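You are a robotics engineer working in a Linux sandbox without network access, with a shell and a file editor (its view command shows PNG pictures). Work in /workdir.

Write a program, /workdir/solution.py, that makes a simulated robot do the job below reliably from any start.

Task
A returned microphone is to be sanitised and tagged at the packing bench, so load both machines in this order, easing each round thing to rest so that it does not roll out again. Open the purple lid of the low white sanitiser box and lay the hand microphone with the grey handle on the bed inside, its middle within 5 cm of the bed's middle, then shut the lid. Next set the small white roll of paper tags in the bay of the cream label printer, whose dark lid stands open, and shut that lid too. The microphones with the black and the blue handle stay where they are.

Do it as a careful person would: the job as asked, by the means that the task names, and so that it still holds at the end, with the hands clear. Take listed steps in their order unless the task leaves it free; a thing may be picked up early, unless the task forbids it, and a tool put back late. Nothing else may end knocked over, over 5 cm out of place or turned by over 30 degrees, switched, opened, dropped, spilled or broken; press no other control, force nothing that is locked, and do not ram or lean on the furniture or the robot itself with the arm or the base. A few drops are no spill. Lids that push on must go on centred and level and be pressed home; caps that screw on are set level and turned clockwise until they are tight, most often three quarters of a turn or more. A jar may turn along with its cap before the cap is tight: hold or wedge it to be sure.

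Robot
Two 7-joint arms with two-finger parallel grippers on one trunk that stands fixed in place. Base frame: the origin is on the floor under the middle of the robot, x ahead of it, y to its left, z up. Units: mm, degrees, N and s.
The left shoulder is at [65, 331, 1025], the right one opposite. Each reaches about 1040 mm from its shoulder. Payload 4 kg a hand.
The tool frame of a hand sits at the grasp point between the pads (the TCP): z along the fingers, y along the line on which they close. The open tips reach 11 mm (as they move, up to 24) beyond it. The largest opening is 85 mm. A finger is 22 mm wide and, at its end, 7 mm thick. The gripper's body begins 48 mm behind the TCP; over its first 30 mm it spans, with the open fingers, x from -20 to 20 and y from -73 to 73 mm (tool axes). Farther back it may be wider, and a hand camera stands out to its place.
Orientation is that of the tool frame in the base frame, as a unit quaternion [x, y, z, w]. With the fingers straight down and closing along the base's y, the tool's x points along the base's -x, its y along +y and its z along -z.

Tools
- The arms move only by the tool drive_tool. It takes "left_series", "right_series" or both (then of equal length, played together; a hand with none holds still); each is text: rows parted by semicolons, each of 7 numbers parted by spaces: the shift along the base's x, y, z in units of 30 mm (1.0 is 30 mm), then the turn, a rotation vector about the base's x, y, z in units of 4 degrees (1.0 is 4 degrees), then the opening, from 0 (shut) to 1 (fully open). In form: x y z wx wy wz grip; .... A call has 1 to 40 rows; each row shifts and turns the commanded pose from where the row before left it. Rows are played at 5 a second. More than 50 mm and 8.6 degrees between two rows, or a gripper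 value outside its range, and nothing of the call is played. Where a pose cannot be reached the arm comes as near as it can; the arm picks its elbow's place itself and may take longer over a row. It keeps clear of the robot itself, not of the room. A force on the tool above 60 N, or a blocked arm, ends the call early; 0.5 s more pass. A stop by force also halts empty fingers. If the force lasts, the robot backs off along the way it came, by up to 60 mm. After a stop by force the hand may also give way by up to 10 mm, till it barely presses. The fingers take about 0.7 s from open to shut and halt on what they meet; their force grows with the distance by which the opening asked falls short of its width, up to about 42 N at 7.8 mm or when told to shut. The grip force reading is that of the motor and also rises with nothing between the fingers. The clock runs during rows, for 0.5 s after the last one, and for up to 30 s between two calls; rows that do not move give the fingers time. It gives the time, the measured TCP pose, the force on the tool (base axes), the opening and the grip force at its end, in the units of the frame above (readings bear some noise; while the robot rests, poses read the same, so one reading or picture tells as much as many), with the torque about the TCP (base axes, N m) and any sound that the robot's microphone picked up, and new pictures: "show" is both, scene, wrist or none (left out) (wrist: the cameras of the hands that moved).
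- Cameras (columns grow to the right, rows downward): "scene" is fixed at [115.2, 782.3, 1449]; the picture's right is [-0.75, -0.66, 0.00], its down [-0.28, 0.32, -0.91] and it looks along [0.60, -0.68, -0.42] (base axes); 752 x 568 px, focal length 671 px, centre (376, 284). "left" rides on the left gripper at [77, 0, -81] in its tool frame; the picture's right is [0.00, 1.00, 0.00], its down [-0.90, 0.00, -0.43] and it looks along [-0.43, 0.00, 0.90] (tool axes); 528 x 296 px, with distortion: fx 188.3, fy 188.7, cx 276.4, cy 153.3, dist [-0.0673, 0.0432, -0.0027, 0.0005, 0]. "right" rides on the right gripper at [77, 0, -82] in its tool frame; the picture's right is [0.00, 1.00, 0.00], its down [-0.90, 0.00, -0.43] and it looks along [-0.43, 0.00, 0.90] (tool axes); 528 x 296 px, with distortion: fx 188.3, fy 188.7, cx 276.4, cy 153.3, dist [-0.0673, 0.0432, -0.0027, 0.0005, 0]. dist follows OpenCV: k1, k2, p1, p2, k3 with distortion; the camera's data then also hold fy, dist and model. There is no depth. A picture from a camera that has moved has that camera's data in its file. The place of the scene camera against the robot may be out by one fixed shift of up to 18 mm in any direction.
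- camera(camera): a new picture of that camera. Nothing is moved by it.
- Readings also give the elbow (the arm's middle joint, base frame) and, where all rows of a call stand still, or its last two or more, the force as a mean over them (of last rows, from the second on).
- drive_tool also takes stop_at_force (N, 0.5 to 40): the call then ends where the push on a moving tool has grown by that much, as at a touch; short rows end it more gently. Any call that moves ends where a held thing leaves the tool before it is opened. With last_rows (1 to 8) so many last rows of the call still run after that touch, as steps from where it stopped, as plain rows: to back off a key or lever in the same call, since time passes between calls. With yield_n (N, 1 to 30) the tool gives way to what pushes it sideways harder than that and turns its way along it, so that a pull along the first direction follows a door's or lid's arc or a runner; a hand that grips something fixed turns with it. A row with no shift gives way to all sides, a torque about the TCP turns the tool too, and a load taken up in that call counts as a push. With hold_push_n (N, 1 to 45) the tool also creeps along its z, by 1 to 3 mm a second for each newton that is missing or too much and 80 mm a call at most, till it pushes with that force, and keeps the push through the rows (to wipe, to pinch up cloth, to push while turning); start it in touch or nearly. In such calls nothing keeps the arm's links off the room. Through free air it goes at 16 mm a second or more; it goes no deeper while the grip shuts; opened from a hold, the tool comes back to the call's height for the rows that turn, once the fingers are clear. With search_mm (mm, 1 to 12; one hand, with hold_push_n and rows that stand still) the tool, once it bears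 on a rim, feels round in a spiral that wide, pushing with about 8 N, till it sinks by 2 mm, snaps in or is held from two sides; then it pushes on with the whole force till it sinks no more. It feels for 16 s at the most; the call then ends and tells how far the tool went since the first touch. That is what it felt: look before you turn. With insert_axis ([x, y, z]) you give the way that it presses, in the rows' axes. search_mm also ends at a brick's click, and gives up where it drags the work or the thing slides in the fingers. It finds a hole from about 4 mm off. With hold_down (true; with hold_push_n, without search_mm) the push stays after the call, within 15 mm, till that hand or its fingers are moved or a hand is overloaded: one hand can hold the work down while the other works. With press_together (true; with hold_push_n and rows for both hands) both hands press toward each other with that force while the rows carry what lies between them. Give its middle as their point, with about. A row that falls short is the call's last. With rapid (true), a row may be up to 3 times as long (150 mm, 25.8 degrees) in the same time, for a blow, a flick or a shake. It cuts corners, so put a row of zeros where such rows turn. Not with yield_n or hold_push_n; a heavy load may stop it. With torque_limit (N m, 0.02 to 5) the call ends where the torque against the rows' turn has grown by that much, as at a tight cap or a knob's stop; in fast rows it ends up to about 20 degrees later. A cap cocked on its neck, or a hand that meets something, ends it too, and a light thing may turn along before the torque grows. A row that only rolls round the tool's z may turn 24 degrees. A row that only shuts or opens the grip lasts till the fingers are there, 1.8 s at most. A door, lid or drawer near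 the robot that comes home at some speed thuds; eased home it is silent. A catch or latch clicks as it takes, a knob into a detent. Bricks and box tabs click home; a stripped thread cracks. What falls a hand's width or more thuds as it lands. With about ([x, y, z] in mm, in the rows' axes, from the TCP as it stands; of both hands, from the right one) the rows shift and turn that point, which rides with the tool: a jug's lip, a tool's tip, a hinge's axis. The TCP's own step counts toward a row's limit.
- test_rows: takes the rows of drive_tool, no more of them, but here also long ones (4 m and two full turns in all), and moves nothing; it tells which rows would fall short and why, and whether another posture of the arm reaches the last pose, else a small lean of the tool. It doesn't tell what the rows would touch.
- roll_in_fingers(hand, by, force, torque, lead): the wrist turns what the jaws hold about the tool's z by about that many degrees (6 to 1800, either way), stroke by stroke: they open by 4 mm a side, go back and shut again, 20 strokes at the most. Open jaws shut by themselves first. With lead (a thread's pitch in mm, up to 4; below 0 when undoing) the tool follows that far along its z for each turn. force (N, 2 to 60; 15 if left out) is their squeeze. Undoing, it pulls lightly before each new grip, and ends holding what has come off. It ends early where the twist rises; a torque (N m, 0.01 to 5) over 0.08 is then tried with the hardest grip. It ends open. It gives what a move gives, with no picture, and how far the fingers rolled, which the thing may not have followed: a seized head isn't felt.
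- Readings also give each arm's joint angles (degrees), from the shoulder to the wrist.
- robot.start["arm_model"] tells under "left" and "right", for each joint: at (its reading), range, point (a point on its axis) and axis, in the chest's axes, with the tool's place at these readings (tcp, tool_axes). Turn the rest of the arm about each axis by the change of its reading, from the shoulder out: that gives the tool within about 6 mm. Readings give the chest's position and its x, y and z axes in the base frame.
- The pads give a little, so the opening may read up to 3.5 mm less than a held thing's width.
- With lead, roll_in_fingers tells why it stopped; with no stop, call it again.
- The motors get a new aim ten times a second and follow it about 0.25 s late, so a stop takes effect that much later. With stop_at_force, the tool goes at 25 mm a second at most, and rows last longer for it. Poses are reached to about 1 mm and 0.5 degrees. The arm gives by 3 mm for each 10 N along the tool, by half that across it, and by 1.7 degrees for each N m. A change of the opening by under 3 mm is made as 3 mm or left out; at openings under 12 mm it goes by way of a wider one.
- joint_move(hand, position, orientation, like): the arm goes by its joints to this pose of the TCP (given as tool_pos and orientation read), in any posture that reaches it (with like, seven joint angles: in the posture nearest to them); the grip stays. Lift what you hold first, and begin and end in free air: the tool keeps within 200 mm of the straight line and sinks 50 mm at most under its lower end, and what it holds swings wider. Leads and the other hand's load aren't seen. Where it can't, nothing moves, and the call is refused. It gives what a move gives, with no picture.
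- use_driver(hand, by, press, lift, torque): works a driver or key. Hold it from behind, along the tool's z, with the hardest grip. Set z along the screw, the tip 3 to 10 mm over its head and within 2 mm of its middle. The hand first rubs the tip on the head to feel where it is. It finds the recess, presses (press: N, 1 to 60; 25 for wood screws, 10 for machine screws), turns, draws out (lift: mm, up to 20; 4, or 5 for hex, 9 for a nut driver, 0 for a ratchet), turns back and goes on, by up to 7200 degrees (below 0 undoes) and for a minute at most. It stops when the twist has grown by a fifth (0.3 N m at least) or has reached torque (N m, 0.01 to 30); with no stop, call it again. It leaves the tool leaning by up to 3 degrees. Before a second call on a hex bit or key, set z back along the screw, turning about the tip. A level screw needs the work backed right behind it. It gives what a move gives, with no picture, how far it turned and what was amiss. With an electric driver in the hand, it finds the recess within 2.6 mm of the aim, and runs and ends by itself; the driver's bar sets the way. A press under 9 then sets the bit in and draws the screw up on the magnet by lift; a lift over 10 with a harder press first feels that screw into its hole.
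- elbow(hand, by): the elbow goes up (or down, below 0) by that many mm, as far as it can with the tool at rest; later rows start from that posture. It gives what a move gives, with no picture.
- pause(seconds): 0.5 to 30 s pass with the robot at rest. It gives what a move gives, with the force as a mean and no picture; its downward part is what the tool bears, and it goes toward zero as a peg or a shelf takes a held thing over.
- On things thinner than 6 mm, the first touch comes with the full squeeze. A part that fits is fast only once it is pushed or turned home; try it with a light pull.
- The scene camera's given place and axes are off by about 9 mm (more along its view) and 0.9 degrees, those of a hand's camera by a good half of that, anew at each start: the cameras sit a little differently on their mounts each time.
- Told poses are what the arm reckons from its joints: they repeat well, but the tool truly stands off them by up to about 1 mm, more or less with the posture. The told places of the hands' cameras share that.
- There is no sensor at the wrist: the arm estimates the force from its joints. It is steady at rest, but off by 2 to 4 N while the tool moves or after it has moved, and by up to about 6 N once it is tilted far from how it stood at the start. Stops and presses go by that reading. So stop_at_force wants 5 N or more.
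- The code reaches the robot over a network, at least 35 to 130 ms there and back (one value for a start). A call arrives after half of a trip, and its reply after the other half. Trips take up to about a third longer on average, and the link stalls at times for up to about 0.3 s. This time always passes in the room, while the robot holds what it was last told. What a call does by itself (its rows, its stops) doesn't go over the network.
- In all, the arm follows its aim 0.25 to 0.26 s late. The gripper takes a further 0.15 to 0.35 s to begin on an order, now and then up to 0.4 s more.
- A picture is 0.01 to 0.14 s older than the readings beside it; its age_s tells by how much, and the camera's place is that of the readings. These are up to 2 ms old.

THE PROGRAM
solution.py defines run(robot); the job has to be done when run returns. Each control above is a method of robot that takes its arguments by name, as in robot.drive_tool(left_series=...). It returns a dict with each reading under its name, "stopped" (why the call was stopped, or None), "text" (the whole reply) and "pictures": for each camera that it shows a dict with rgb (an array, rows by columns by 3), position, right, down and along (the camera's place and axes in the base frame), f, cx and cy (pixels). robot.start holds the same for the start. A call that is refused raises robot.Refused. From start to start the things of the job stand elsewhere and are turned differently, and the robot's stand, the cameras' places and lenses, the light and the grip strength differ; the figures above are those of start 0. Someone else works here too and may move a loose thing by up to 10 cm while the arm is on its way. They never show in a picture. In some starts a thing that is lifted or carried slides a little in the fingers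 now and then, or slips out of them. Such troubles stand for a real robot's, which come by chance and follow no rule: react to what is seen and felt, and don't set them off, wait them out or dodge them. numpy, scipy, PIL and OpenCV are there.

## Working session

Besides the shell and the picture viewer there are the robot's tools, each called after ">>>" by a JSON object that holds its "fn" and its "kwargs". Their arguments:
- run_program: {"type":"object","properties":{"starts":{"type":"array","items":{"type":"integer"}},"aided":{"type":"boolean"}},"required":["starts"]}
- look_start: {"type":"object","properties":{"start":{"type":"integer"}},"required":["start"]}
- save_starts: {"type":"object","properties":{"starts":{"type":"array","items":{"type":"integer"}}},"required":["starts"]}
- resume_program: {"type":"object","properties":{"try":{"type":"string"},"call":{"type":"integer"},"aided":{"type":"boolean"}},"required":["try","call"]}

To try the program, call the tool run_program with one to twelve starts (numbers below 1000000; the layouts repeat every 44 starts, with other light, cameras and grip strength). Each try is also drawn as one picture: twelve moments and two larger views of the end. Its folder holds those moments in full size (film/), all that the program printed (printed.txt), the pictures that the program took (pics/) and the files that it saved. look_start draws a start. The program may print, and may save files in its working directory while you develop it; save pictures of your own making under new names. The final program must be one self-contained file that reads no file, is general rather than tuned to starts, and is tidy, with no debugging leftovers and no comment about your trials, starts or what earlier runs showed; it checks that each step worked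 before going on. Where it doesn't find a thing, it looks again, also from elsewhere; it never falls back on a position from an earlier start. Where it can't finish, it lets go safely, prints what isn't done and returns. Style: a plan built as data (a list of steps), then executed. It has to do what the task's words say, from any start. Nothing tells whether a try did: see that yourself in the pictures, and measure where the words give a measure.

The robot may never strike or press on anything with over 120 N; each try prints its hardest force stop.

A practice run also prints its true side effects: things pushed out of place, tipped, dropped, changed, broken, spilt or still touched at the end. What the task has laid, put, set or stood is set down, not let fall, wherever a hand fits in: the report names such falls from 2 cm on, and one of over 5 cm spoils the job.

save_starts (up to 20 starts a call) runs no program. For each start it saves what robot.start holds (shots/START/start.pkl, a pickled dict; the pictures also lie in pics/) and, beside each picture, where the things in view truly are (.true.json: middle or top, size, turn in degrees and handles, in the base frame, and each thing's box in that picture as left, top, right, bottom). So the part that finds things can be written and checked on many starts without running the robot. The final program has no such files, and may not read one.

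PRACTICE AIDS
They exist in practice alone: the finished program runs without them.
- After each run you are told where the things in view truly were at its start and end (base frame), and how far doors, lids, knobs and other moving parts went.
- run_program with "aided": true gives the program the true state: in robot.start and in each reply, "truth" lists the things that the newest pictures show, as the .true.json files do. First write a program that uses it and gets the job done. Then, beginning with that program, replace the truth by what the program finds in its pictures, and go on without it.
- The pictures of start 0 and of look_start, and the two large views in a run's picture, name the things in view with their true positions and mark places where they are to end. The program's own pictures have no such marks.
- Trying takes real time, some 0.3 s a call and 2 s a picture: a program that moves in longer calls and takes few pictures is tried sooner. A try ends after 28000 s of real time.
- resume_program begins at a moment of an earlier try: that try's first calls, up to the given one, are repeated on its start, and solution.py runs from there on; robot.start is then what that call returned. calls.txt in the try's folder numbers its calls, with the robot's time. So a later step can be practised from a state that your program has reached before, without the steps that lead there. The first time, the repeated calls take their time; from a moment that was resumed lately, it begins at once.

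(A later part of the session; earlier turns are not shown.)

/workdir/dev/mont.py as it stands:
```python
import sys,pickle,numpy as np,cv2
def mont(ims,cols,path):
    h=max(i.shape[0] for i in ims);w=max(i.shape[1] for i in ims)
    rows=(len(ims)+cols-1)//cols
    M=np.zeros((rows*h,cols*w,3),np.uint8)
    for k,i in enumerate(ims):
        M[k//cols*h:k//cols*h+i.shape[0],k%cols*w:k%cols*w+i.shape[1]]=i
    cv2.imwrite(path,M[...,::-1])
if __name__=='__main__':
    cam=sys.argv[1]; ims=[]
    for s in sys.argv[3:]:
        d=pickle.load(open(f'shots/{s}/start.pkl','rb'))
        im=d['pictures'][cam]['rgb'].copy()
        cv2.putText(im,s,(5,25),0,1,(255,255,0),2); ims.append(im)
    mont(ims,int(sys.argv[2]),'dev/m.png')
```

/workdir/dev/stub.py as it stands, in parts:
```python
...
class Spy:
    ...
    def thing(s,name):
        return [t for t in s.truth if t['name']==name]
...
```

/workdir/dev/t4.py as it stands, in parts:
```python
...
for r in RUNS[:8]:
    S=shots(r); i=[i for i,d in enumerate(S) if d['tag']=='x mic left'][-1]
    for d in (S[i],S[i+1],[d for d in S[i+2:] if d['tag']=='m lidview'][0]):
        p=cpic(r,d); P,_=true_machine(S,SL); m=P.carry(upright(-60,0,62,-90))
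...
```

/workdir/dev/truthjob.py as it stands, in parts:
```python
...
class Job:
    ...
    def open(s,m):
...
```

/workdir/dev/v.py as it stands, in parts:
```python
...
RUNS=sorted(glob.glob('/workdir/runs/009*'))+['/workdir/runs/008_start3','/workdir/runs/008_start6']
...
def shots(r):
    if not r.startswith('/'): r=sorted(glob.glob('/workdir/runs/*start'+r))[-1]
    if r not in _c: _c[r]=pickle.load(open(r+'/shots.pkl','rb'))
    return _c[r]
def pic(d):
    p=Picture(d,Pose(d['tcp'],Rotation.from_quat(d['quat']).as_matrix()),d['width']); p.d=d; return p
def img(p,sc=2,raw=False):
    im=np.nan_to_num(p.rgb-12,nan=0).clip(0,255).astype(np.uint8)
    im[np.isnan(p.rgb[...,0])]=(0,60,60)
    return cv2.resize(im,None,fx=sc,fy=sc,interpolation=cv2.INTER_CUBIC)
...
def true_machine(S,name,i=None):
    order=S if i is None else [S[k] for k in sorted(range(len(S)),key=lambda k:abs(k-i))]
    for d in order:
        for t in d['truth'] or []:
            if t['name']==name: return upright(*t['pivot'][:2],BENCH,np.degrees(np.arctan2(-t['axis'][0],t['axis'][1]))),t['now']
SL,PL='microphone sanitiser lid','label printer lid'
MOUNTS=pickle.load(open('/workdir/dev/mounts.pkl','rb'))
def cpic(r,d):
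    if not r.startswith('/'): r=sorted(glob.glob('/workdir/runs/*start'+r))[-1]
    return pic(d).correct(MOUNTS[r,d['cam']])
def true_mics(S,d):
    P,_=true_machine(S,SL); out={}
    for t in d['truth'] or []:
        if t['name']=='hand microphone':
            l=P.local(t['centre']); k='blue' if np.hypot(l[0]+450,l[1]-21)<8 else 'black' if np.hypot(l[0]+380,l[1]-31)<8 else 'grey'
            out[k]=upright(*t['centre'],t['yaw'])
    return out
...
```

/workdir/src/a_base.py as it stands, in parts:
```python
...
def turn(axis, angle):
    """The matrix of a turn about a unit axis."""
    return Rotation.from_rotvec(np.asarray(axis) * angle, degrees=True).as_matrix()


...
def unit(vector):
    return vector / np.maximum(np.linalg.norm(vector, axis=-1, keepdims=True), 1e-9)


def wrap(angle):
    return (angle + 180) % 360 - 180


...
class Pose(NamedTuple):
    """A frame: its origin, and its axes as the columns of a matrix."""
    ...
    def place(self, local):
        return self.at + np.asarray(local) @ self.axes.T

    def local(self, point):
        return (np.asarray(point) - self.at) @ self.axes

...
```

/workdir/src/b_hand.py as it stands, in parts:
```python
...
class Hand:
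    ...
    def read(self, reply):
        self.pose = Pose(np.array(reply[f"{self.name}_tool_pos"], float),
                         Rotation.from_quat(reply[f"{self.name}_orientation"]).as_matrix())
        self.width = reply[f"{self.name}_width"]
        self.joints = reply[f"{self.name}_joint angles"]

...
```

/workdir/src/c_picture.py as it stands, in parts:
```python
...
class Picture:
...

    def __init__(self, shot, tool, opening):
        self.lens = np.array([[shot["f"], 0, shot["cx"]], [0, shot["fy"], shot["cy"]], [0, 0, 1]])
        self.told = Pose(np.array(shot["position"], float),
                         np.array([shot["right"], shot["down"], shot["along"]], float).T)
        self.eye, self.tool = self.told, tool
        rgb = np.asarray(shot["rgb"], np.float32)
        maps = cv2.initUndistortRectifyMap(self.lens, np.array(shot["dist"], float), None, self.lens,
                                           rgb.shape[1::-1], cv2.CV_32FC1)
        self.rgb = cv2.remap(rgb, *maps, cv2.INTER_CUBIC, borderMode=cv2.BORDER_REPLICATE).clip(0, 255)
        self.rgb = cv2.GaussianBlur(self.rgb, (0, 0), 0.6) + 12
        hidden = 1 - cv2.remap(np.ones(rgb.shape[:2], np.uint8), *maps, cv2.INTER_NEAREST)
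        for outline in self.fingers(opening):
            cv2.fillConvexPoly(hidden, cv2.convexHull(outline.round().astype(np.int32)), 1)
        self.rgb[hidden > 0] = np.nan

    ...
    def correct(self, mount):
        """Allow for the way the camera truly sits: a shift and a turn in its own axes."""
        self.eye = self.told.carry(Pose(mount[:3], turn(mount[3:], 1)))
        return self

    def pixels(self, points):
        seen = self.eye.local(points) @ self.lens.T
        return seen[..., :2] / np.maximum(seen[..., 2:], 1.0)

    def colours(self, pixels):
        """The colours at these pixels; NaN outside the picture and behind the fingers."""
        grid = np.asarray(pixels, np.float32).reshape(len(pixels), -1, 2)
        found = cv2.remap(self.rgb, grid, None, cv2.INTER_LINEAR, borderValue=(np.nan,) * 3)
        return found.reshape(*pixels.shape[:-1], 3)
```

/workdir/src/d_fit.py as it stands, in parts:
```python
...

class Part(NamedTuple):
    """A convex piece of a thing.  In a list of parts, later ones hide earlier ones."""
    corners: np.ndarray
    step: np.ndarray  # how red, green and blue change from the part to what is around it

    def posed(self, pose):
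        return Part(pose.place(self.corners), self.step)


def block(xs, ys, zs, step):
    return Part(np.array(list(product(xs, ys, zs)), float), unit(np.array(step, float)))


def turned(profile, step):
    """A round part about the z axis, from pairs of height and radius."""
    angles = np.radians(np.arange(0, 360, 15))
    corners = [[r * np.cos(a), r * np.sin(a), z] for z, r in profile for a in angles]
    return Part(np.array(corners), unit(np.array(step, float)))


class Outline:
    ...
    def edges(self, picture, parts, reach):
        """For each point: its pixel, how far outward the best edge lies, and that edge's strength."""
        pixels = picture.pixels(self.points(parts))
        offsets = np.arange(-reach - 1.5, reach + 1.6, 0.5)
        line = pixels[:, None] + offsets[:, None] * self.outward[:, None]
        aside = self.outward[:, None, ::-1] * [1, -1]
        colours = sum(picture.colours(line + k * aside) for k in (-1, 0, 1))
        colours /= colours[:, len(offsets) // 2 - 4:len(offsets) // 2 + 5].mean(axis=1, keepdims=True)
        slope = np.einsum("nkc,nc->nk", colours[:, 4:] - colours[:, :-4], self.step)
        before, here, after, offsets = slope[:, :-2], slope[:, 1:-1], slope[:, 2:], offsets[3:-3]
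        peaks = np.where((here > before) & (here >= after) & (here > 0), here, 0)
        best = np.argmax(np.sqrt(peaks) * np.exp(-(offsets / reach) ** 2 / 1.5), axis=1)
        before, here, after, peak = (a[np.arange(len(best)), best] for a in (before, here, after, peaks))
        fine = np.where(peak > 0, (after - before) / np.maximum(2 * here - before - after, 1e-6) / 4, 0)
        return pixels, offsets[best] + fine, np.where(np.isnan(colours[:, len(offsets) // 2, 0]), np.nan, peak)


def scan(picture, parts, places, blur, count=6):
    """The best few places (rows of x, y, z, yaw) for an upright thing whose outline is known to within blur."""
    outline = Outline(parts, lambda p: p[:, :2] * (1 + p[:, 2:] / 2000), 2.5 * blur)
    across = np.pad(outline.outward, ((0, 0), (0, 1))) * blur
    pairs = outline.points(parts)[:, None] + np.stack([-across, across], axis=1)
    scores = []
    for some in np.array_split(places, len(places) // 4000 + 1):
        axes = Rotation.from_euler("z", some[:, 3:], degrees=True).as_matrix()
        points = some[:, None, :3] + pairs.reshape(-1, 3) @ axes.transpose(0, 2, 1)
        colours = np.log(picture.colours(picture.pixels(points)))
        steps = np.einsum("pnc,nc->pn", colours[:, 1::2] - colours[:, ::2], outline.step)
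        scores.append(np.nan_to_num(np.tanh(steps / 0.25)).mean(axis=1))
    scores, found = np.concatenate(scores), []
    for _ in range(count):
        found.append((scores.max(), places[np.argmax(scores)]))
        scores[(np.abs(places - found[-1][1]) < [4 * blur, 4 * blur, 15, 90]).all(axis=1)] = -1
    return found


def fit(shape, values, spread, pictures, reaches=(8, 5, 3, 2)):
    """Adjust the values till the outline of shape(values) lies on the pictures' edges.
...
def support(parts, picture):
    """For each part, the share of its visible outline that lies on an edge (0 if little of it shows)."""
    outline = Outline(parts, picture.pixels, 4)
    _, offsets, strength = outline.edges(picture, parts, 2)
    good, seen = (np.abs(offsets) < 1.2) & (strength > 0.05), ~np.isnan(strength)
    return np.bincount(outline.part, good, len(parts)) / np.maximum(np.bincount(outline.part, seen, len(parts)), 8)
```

View /workdir/dev/m.png

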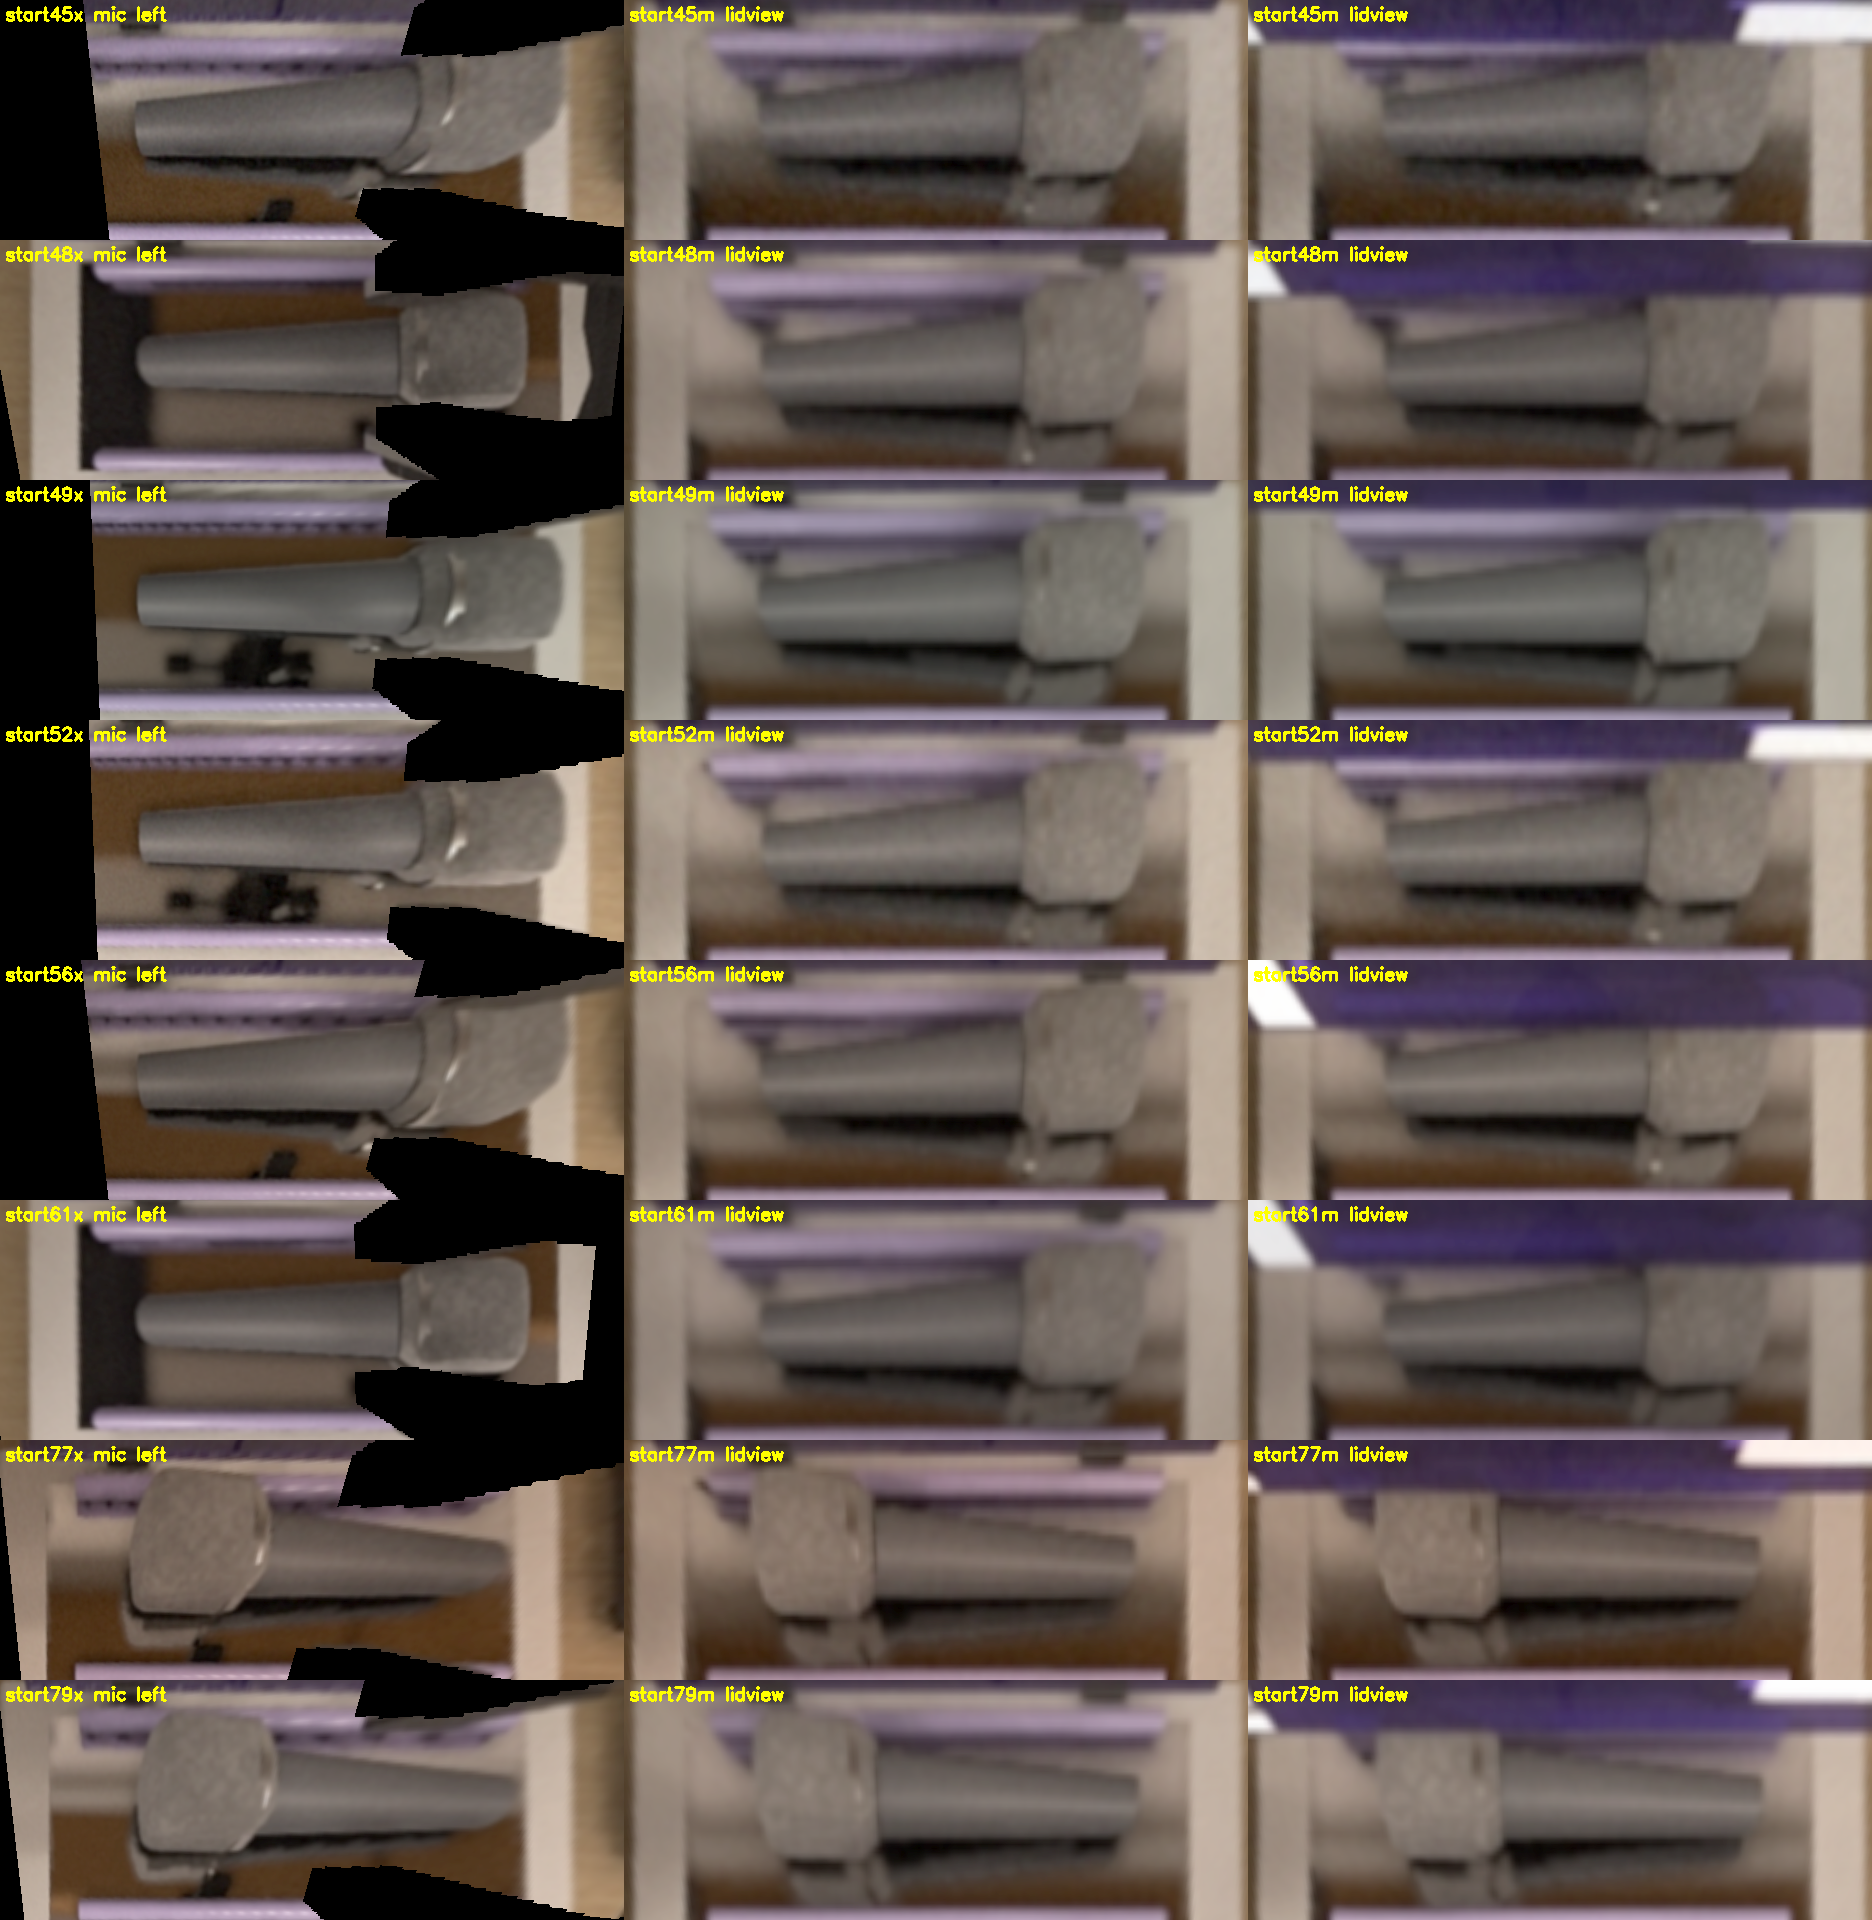

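```bash
cd /workdir; python3 - <<'E'
s=open('src/d_fit.py').read()
s=s.replace('''class Part(NamedTuple):
    """A convex piece of a thing.  In a list of parts, later ones hide earlier ones."""
    corners: np.ndarray
    step: np.ndarray  # how red, green and blue change from the part to what is around it
''','''TONES = np.array([[1, 1, 1], [4, 0, -4], [-2, 4, -2]]).T / 3  # brightness, and hue with more weight


def contrast(change, step):
    """How much a change of colour counts as an edge: along the expected step, or any way if that is zero."""
    return np.where(step.any(axis=-1), (change * step).sum(axis=-1), np.linalg.norm(change @ TONES, axis=-1))


class Part(NamedTuple):
    """A convex piece of a thing.  In a list of parts, later ones hide earlier ones."""
    corners: np.ndarray
    step: np.ndarray  # how red, green and blue change from the part to what is around it
''')
s=s.replace('''np.einsum("nkc,nc->nk", colours[:, 4:] - colours[:, :-4], self.step)''','''contrast(colours[:, 4:] - colours[:, :-4], self.step[:, None])''')
s=s.replace('''        steps = np.einsum("pnc,nc->pn", colours[:, 1::2] - colours[:, ::2], outline.step)
        scores.append(np.nan_to_num(np.tanh(steps / 0.25)).mean(axis=1))
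''','''        inside, outside = colours[:, ::2], colours[:, 1::2]
        edged = np.tanh(contrast(outside - inside, outline.step) / 0.25)
        patchy = np.tanh(np.linalg.norm(np.diff(inside, axis=1) @ TONES, axis=-1) / 0.25)
        edged[:, 1:] -= patchy * ~outline.step[1:].any(axis=1)
        scores.append(np.nan_to_num(edged).mean(axis=1))
''')
open('src/d_fit.py','w').write(s)
E
cat > dev/t5.py <<'E'
exec(open('dev/v.py').read())
ANY=(0,0,0)
lay=Pose(np.zeros(3),turn(Y,90))
def MIC(st): return [turned([(-78,9.5),(31,15.5)],st).posed(lay),turned([(30,16),(38,22),(73,22),(80,16)],st).posed(lay)]
def grid(P,xs,ys,zs,yaws,step):
    g=np.array(list(product(np.arange(*xs,step),np.arange(*ys,step),zs,yaws)),float)
    return np.c_[P.place(g[:,:3]),g[:,3]+P.yaw]
def mp(v): return Pose(v[:3],turn(Z,v[3])@turn(Y,v[4]))
def tones(p,m):
    c=np.log(p.colours(p.pixels(m.place([[[x,y,8] for x in xs for y in(-4,0,4)] for xs in(np.linspace(-55,15,6),np.linspace(50,68,6))]))))
    c=np.nanmedian(c,1); return (c[0]-c[1])@TONES,c[1]@TONES
if __name__=='__main__':
  np.set_printoptions(precision=2)
  for st in(ANY,(1,.15,-.8)):
    parts=MIC(st); print(st)
    for r in RUNS:
        S=shots(r); d=[d for d in S if d['tag']=='x micsearch'][0]; p=cpic(r,d); T=true_mics(S,d); P,_=true_machine(S,SL)
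        t=time.time(); c=scan(p,parts,grid(P,(-520,-150),(-300,300),[22],range(0,360,10),6),6); t=time.time()-t; out=[]
        for sc,pl in c[:5]:
            v=fit(lambda v:[q.posed(mp(v)) for q in parts],[*pl,0],np.array([10,10,5,10,2]),[p],(5,3,2)); m=mp(v)
            k=min(T,key=lambda k:np.linalg.norm(T[k].at-m.at)); e=T[k].local(m.at); ok=np.linalg.norm(e)<20 and abs(wrap(m.yaw-T[k].yaw))<20
            su=support([q.posed(m) for q in parts],p)
            out.append(f"{k if ok else '--'} {sc:.2f} s{su[0]:.1f}/{su[1]:.1f}"+(f" e{e.round().astype(int).tolist()} t{tones(p,m)[0][:2]}" if ok else ''))
        print(r[-7:],'%.1f'%t,' | '.join(out))
E
python3 dev/t5.py
```

```text
(0, 0, 0)
start45 1.9 grey 0.59 s0.9/1.0 e[-2, -2, 2] t[-0.2 -0.1] | -- 0.53 s0.5/0.5 | -- 0.51 s0.7/0.2 | -- 0.50 s0.3/0.2 | blue 0.50 s1.0/0.9 e[-1, -2, -6] t[-0.25 -0.4 ]
start48 1.6 grey 0.68 s1.0/0.9 e[-1, 0, -4] t[-0.2  -0.07] | -- 0.53 s0.4/0.3 | blue 0.52 s1.0/0.8 e[-1, 0, -5] t[-0.26 -0.38] | -- 0.51 s0.7/0.2 | -- 0.51 s0.4/0.5
start49 1.8 grey 0.65 s1.0/0.8 e[-1, -1, 1] t[-0.24 -0.08] | black 0.56 s1.0/0.9 e[-1, -1, -3] t[-0.55 -0.04] | -- 0.53 s0.7/0.2 | -- 0.52 s0.6/0.1 | -- 0.52 s0.5/0.5
start52 1.7 grey 0.68 s0.8/0.9 e[0, -1, -6] t[-0.16 -0.06] | black 0.51 s1.0/0.9 e[0, -1, -5] t[-0.54 -0.05] | blue 0.51 s0.9/0.8 e[0, -2, -5] t[-0.27 -0.4 ] | -- 0.49 s0.9/0.1 | -- 0.49 s0.6/0.1
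start56 1.6 grey 0.67 s0.9/0.9 e[-2, -1, -6] t[-0.23 -0.08] | blue 0.52 s0.9/0.8 e[-2, 0, -2] t[-0.22 -0.37] | -- 0.52 s0.7/0.1 | -- 0.52 s0.7/0.2 | -- 0.51 s0.5/0.5
start61 1.5 -- 0.54 s0.7/0.2 | black 0.53 s1.0/1.0 e[0, 0, -4] t[-0.52 -0.03] | -- 0.53 s0.6/0.5 | -- 0.52 s0.5/0.5 | grey 0.51 s1.0/0.8 e[-2, -1, 1] t[-0.23 -0.08]
start77 1.9 grey 0.59 s1.0/0.8 e[-4, 4, 5] t[-0.1  -0.07] | -- 0.55 s0.7/0.2 | blue 0.51 s1.0/0.8 e[-2, 0, -3] t[-0.26 -0.4 ] | -- 0.51 s0.9/0.3 | -- 0.50 s0.5/0.2
start79 1.7 -- 0.54 s0.7/0.2 | -- 0.51 s0.7/0.1 | blue 0.51 s1.0/0.8 e[-1, -1, -5] t[-0.26 -0.4 ] | -- 0.49 s0.5/0.0 | -- 0.49 s0.5/0.5
_start3 2.0 grey 0.60 s0.9/0.8 e[0, 0, -2] t[-0.2  -0.08] | -- 0.54 s0.6/0.2 | blue 0.51 s0.9/0.8 e[-1, 2, -2] t[-0.22 -0.36] | -- 0.50 s0.5/0.3 | -- 0.50 s0.3/0.5
_start6 1.9 grey 0.63 s0.8/0.8 e[-2, 0, -1] t[-0.21 -0.08] | black 0.55 s1.0/1.0 e[-1, 0, -5] t[-0.55 -0.04] | -- 0.52 s0.6/0.2 | blue 0.52 s0.9/0.8 e[-1, 0, -4] t[-0.25 -0.38] | -- 0.51 s0.6/0.1
(1, 0.15, -0.8)
start45 1.8 blue 0.70 s1.0/0.6 e[-1, -2, -6] t[-0.25 -0.41] | grey 0.64 s0.9/0.8 e[-3, -2, 1] t[-0.19 -0.1 ] | -- 0.58 s0.4/0.4 | -- 0.58 s0.6/0.2 | black 0.54 s1.0/0.2 e[4, 1, 2] t[-0.57 -0.04]
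start48 1.5 blue 0.72 s1.0/0.6 e[-1, -1, -6] t[-0.25 -0.38] | grey 0.62 s0.9/0.6 e[-2, 0, 0] t[-0.19 -0.07] | -- 0.59 s0.5/0.4 | black 0.59 s1.0/0.5 e[-1, -1, -8] t[-0.59 -0.05] | -- 0.58 s0.4/0.4
start49 1.4 grey 0.71 s1.0/0.8 e[-2, -1, -2] t[-0.23 -0.09] | blue 0.70 s1.0/0.6 e[-1, -1, -4] t[-0.25 -0.38] | -- 0.58 s0.4/0.3 | black 0.54 s0.9/0.5 e[-3, -1, -5] t[-0.56 -0.04] | -- 0.54 s0.5/0.3
start52 1.7 blue 0.69 s1.0/0.6 e[0, -2, -6] t[-0.26 -0.4 ] | grey 0.62 s0.9/0.6 e[-1, 0, 0] t[-0.2  -0.07] | black 0.57 s1.0/0.5 e[-1, -1, -6] t[-0.53 -0.05] | -- 0.57 s0.4/0.4 | -- 0.55 s0.5/0.2
start56 1.7 blue 0.70 s1.0/0.6 e[-2, -1, -4] t[-0.22 -0.37] | blue 0.63 s0.9/0.2 e[-13, -1, -5] t[-0.19 -0.37] | grey 0.63 s0.9/0.7 e[-3, -1, -2] t[-0.21 -0.08] | -- 0.57 s0.5/0.5 | -- 0.54 s0.5/0.3
start61 1.5 blue 0.70 s1.0/0.6 e[-1, -2, -7] t[-0.23 -0.38] | grey 0.64 s1.0/0.8 e[-2, 0, 1] t[-0.24 -0.09] | -- 0.58 s0.4/0.5 | black 0.57 s1.0/0.5 e[0, 0, -8] t[-0.53 -0.02] | -- 0.55 s0.5/0.2
start77 1.6 blue 0.70 s1.0/0.7 e[-2, 0, -4] t[-0.25 -0.39] | black 0.57 s0.9/0.6 e[-2, 0, -7] t[-0.57 -0.04] | blue 0.57 s0.8/0.2 e[-17, 0, -5] t[-0.19 -0.39] | -- 0.57 s0.5/0.3 | -- 0.56 s0.4/0.4
start79 1.4 blue 0.70 s1.0/0.6 e[-1, -1, -6] t[-0.26 -0.4 ] | blue 0.62 s0.8/0.2 e[-13, -1, -6] t[-0.21 -0.39] | black 0.58 s1.0/0.6 e[-1, 0, -7] t[-0.62 -0.01] | -- 0.56 s0.4/0.3 | -- 0.56 s0.4/0.3
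_start3 1.5 blue 0.72 s0.9/0.6 e[-1, 1, -3] t[-0.21 -0.36] | grey 0.62 s0.9/0.8 e[-2, 0, 1] t[-0.22 -0.09] | -- 0.58 s0.3/0.4 | black 0.58 s1.0/0.5 e[-1, 1, -7] t[-0.56 -0.03] | -- 0.56 s0.4/0.2
_start6 1.9 blue 0.70 s1.0/0.6 e[-1, -1, -6] t[-0.24 -0.38] | grey 0.68 s1.0/0.8 e[-3, 0, 1] t[-0.22 -0.08] | -- 0.57 s0.5/0.4 | black 0.57 s1.0/0.5 e[-1, 0, -6] t[-0.58 -0.03] | -- 0.55 s0.9/0.2
```

```bash
cd /workdir; cat > dev/t6.py <<'E'
exec(open('dev/v.py').read())
ims=[]
for r in ('79','77','61'):
    S=shots(r)
    for t in ('x micsearch','x rollsearch'):
        d=[d for d in S if d['tag']==t][0]; ims.append(img(cpic(r,d),1.7))
mont(ims,2,'dev/m.png')
E
python3 dev/t6.py
```

```text
(no output)
```

View /workdir/dev/m.png

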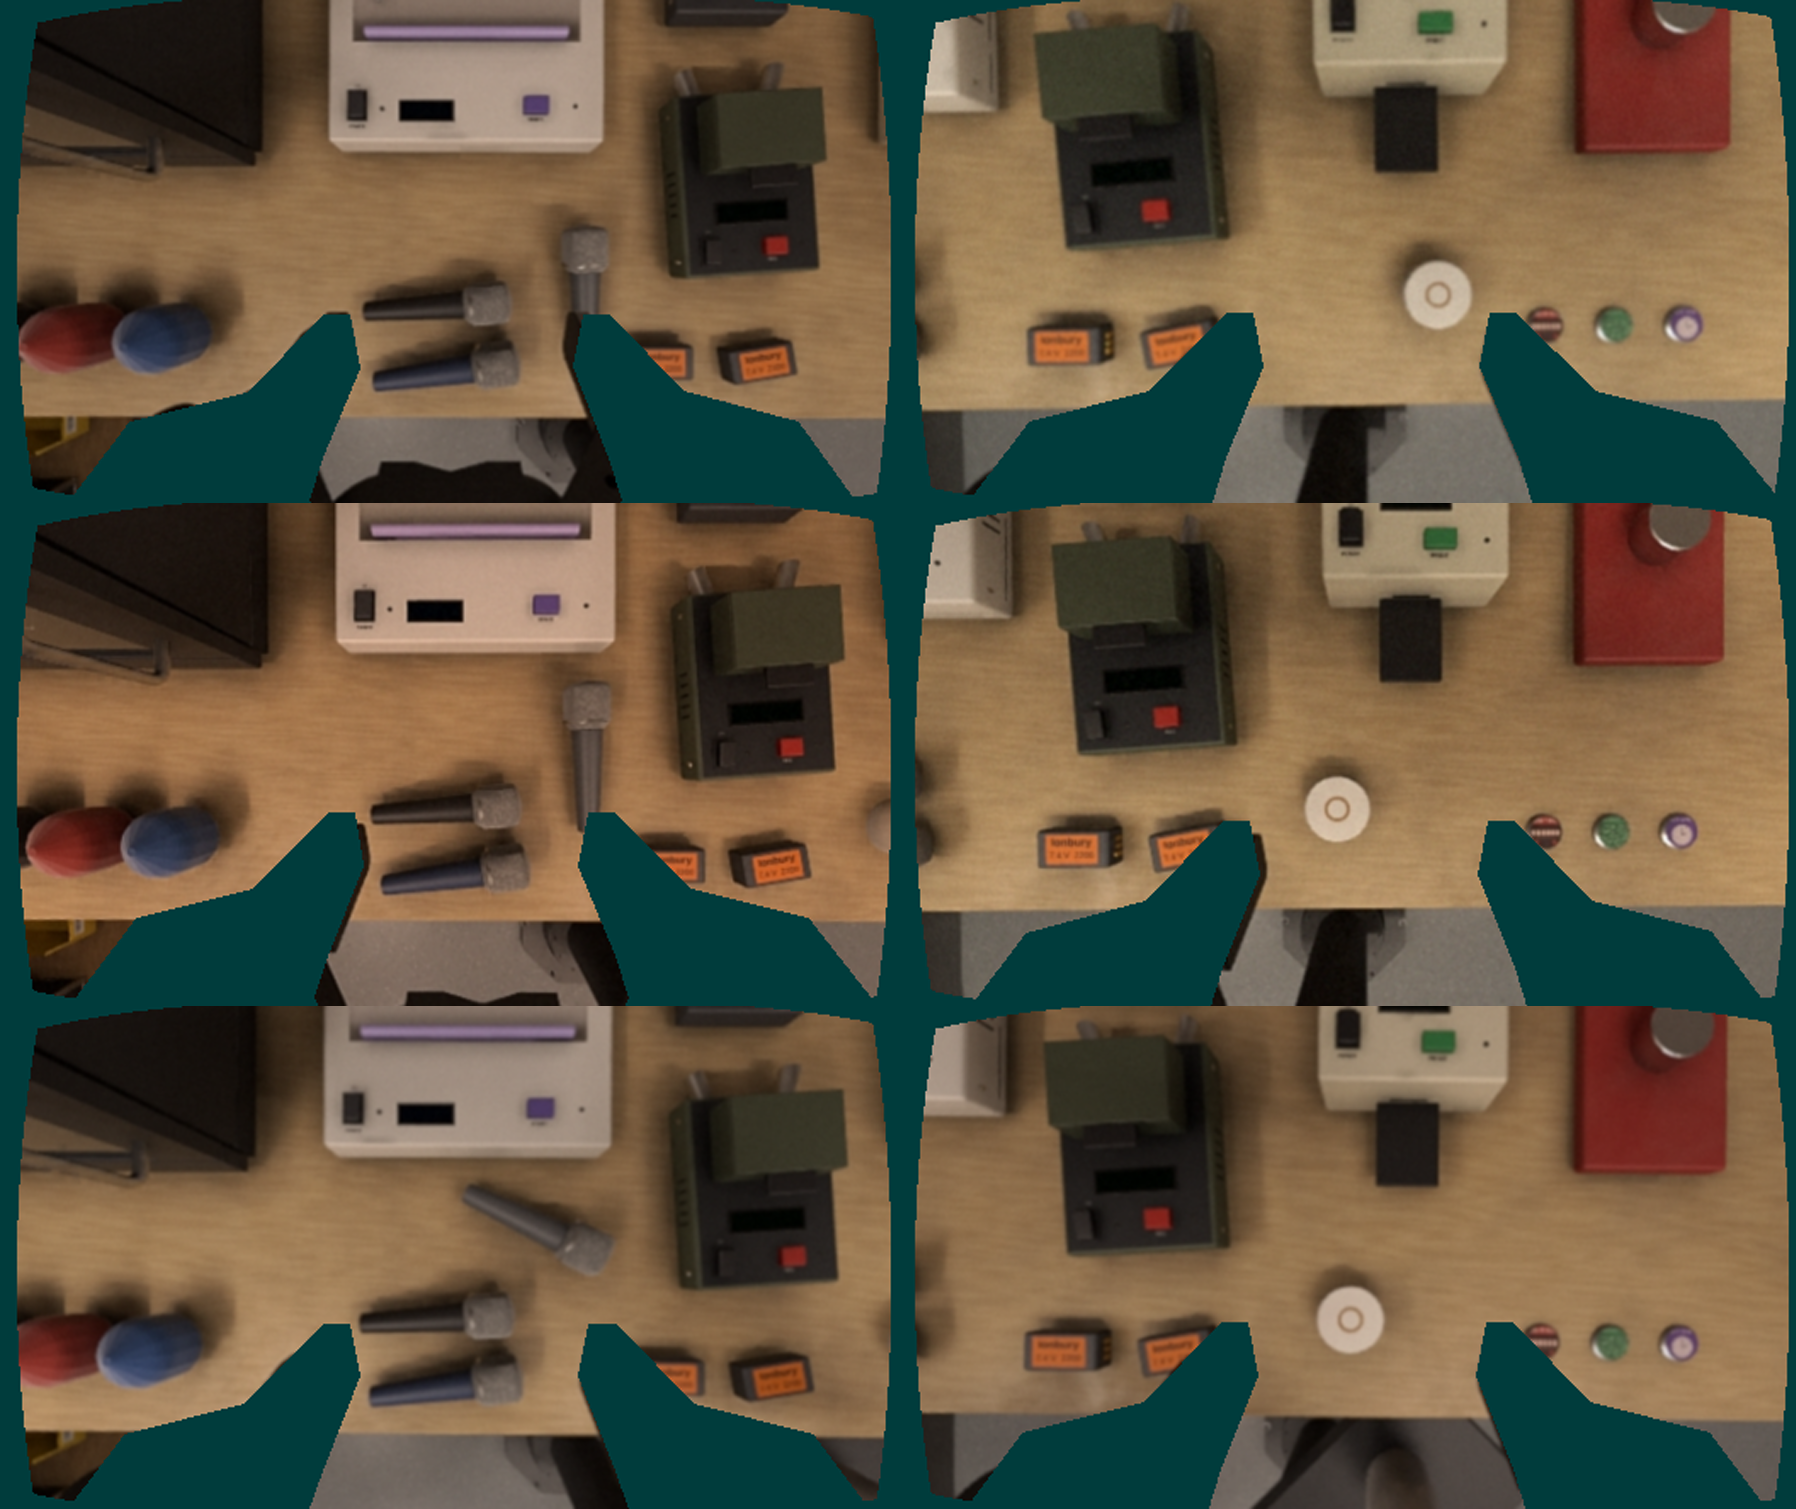

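```bash
cd /workdir; python3 - <<'E'
s=open('src/d_fit.py').read()
s=s.replace('''    """How much a change of colour counts as an edge: along the expected step, or any way if that is zero."""
    return np.where(step.any(axis=-1), (change * step).sum(axis=-1), np.linalg.norm(change @ TONES, axis=-1))
''','''    """How much a change of colour counts as an edge.  step weighs red, green, blue and a change of any kind."""
    return (change * step[..., :3]).sum(axis=-1) + step[..., 3] * np.linalg.norm(change @ TONES, axis=-1)
''')
s=s.replace("unit(np.array(step, float))","np.array(step)")
s=s.replace("        edged[:, 1:] -= patchy * ~outline.step[1:].any(axis=1)\n","        edged[:, 1:] -= patchy * outline.step[1:, 3] * PATCH\n")
s=s.replace("TONES = ","PATCH = 1.0\nTONES = ")
open('src/d_fit.py','w').write(s)
s=open('src/c_picture.py').read()
s=s.replace("def __init__(self, shot, tool, opening):","def __init__(self, shot, tool, opening, mount):")
s=s.replace("self.eye, self.tool = self.told, tool\n","self.tool = tool\n        self.correct(mount)\n")
open('src/c_picture.py','w').write(s)
s=open('dev/v.py').read()
s=s.replace("def pic(d):","def pic(d,mount=np.zeros(6)):").replace("d['width']); p.d=d","d['width'],mount); p.d=d").replace("return pic(d).correct(MOUNTS[r,d['cam']])","return pic(d,MOUNTS[r,d['cam']])")
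open('dev/v.py','w').write(s)
E
cat > dev/t7.py <<'E'
exec(open('dev/t5.py').read().split("if __name__")[0])
np.set_printoptions(precision=2)
data=[]
for r in RUNS:
    S=shots(r); P,_=true_machine(S,SL)
    d=[d for d in S if d['tag']=='x micsearch'][0]
    if '79' not in r: data.append(('search',r,cpic(r,d),true_mics(S,d)['grey'],grid(P,(-480,-200),(-220,220),[22],range(0,360,10),6)))
    i=[i for i,d in enumerate(S) if d['tag']=='x mic left'][-1]; d=[d for d in S[i:] if d['tag']=='m lidview'][0]
    data.append(('bed',r,cpic(r,d),true_mics(S,d)['grey'],grid(P,(-200,0),(-100,100),[62],range(0,360,10),5)))
for st,PATCH,bl in [((0,0,0,1),1,6),((.7,.1,-.6,0),0,6),((.7,.1,-.6,.5),1,6),((.7,.1,-.6,.5),2,6),((1,0,-1,.5),2,6),((1,0,-1,.3),4,6),((.7,.1,-.6,.5),2,4.5),((1,0,-1,.3),3,4.5)]:
    parts=MIC(st); out={'search':[],'bed':[]}
    for k,r,p,m,g in data:
        c=scan(p,parts,g,bl,8); ok=[np.linalg.norm(pl[:3]-m.at)<12 and abs(wrap(pl[3]-m.yaw))<15 for sc,pl in c]
        out[k].append(f"{ok.index(True)}:{(c[ok.index(True)][0]-c[7][0])*100:.0f}" if any(ok) else '--')
    print(st,PATCH,bl,' '.join(out['search']),'|',' '.join(out['bed']))
E
python3 dev/t7.py
```

```text
(0, 0, 0, 1) 1 6 0:10 0:20 0:18 0:21 0:23 4:2 0:13 1:11 0:11 | 0:12 0:15 0:15 0:16 0:13 0:18 0:12 0:17 0:17 0:23
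(0.7, 0.1, -0.6, 0) 0 6 1:16 1:15 1:25 1:16 1:17 1:19 5:12 1:19 1:21 | -- -- -- -- -- -- -- -- -- --
(0.7, 0.1, -0.6, 0.5) 1 6 1:23 0:33 0:32 0:31 0:32 2:22 2:21 2:27 0:27 | -- -- 7:0 -- -- 7:0 6:0 -- 5:1 --
(0.7, 0.1, -0.6, 0.5) 2 6 0:27 0:39 0:37 0:35 0:39 2:21 0:27 0:26 0:30 | -- -- 4:3 6:0 -- 3:5 -- 6:0 -- --
(1, 0, -1, 0.5) 2 6 0:30 0:42 0:39 0:38 0:41 2:23 0:31 0:28 0:31 | 4:3 1:7 0:11 0:10 3:4 0:11 0:9 0:10 3:6 7:0
(1, 0, -1, 0.3) 4 6 0:29 0:45 0:41 0:40 0:42 1:23 0:33 0:28 0:33 | -- -- 5:3 6:1 -- 5:2 -- -- -- --
(0.7, 0.1, -0.6, 0.5) 2 4.5 0:24 0:30 0:35 0:34 0:37 2:15 0:24 1:23 0:24 | 6:1 5:0 -- 3:2 5:2 0:5 7:0 2:2 0:4 --
(1, 0, -1, 0.3) 3 4.5 0:26 0:35 0:39 0:36 0:40 2:19 0:28 0:26 0:28 | 7:0 0:5 2:9 2:6 4:4 0:7 6:1 0:5 0:8 --
```

```bash
cd /workdir; sed -i 's/^for st,PATCH,bl in .*/T0=TONES.copy()\nfor st,PATCH,bl,tw in [((0,0,0,1),1.5,6,(1,1,1)),((0,0,0,1),1,6,(.5,1,1)),((0,0,0,1),1.5,6,(.5,1,1)),((0,0,0,1),1.5,6,(.3,1,1)),((.4,0,-.4,1),1,6,(.5,1,1)),((.4,0,-.4,1),1.5,6,(.5,1,1)),((.7,0,-.7,1),1.5,6,(.5,1,1)),((.4,0,-.4,.7),1.5,6,(.6,1,1)),((.4,0,-.4,.7),1.5,7,(.6,1,1)),((.4,0,-.4,.7),2,7,(.6,1,1))]:\n    TONES=T0*tw/; s/print(st,PATCH,bl,/print(st,PATCH,bl,tw,/' dev/t7.py; python3 dev/t7.py
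```

```text
(0, 0, 0, 1) 1.5 6 (1, 1, 1) 3:6 0:22 0:21 0:17 0:25 -- 1:13 1:5 1:6 | 0:7 0:11 0:13 0:10 0:6 0:15 0:7 0:13 0:10 0:20
(0, 0, 0, 1) 1 6 (0.5, 1, 1) 1:13 0:25 0:28 0:28 0:27 2:12 0:16 1:17 0:16 | 0:12 0:15 0:16 0:16 0:16 0:15 0:13 0:11 0:15 0:20
(0, 0, 0, 1) 1.5 6 (0.5, 1, 1) 0:12 0:25 0:29 0:25 0:27 3:4 0:16 2:13 0:14 | 0:8 0:15 0:12 0:14 0:13 0:15 0:11 0:7 0:11 0:20
(0, 0, 0, 1) 1.5 6 (0.3, 1, 1) 1:16 0:26 0:33 0:31 0:27 2:10 0:17 1:17 0:19 | 0:5 0:9 0:11 0:12 0:12 0:9 0:7 0:6 0:9 0:18
(0.4, 0, -0.4, 1) 1 6 (0.5, 1, 1) 0:23 0:34 0:35 0:35 0:34 2:20 0:23 1:25 0:25 | 0:10 0:12 0:15 0:14 0:13 0:14 0:13 0:11 0:12 0:18
(0.4, 0, -0.4, 1) 1.5 6 (0.5, 1, 1) 0:20 0:34 0:34 0:33 0:33 2:15 0:25 0:21 0:23 | 0:7 0:13 0:12 0:14 0:12 0:14 0:10 0:10 0:9 0:19
(0.7, 0, -0.7, 1) 1.5 6 (0.5, 1, 1) 0:27 0:40 0:38 0:38 0:38 1:20 0:29 0:24 0:29 | 1:7 0:12 0:11 0:14 0:11 0:13 0:10 0:12 0:8 0:16
(0.4, 0, -0.4, 0.7) 1.5 6 (0.6, 1, 1) 1:27 0:39 0:37 0:38 0:40 2:23 0:29 1:27 0:30 | 0:7 0:10 0:12 0:9 0:8 1:12 0:10 0:8 0:8 0:13
(0.4, 0, -0.4, 0.7) 1.5 7 (0.6, 1, 1) 0:27 0:38 0:39 0:39 0:38 2:24 0:32 1:28 0:29 | 0:7 2:7 0:8 0:9 1:8 0:11 0:12 0:11 2:4 0:13
(0.4, 0, -0.4, 0.7) 2 7 (0.6, 1, 1) 0:26 0:37 0:40 0:39 0:37 0:19 0:35 1:25 0:31 | 4:3 3:3 0:5 1:7 3:6 0:7 1:8 1:7 5:3 0:13
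```

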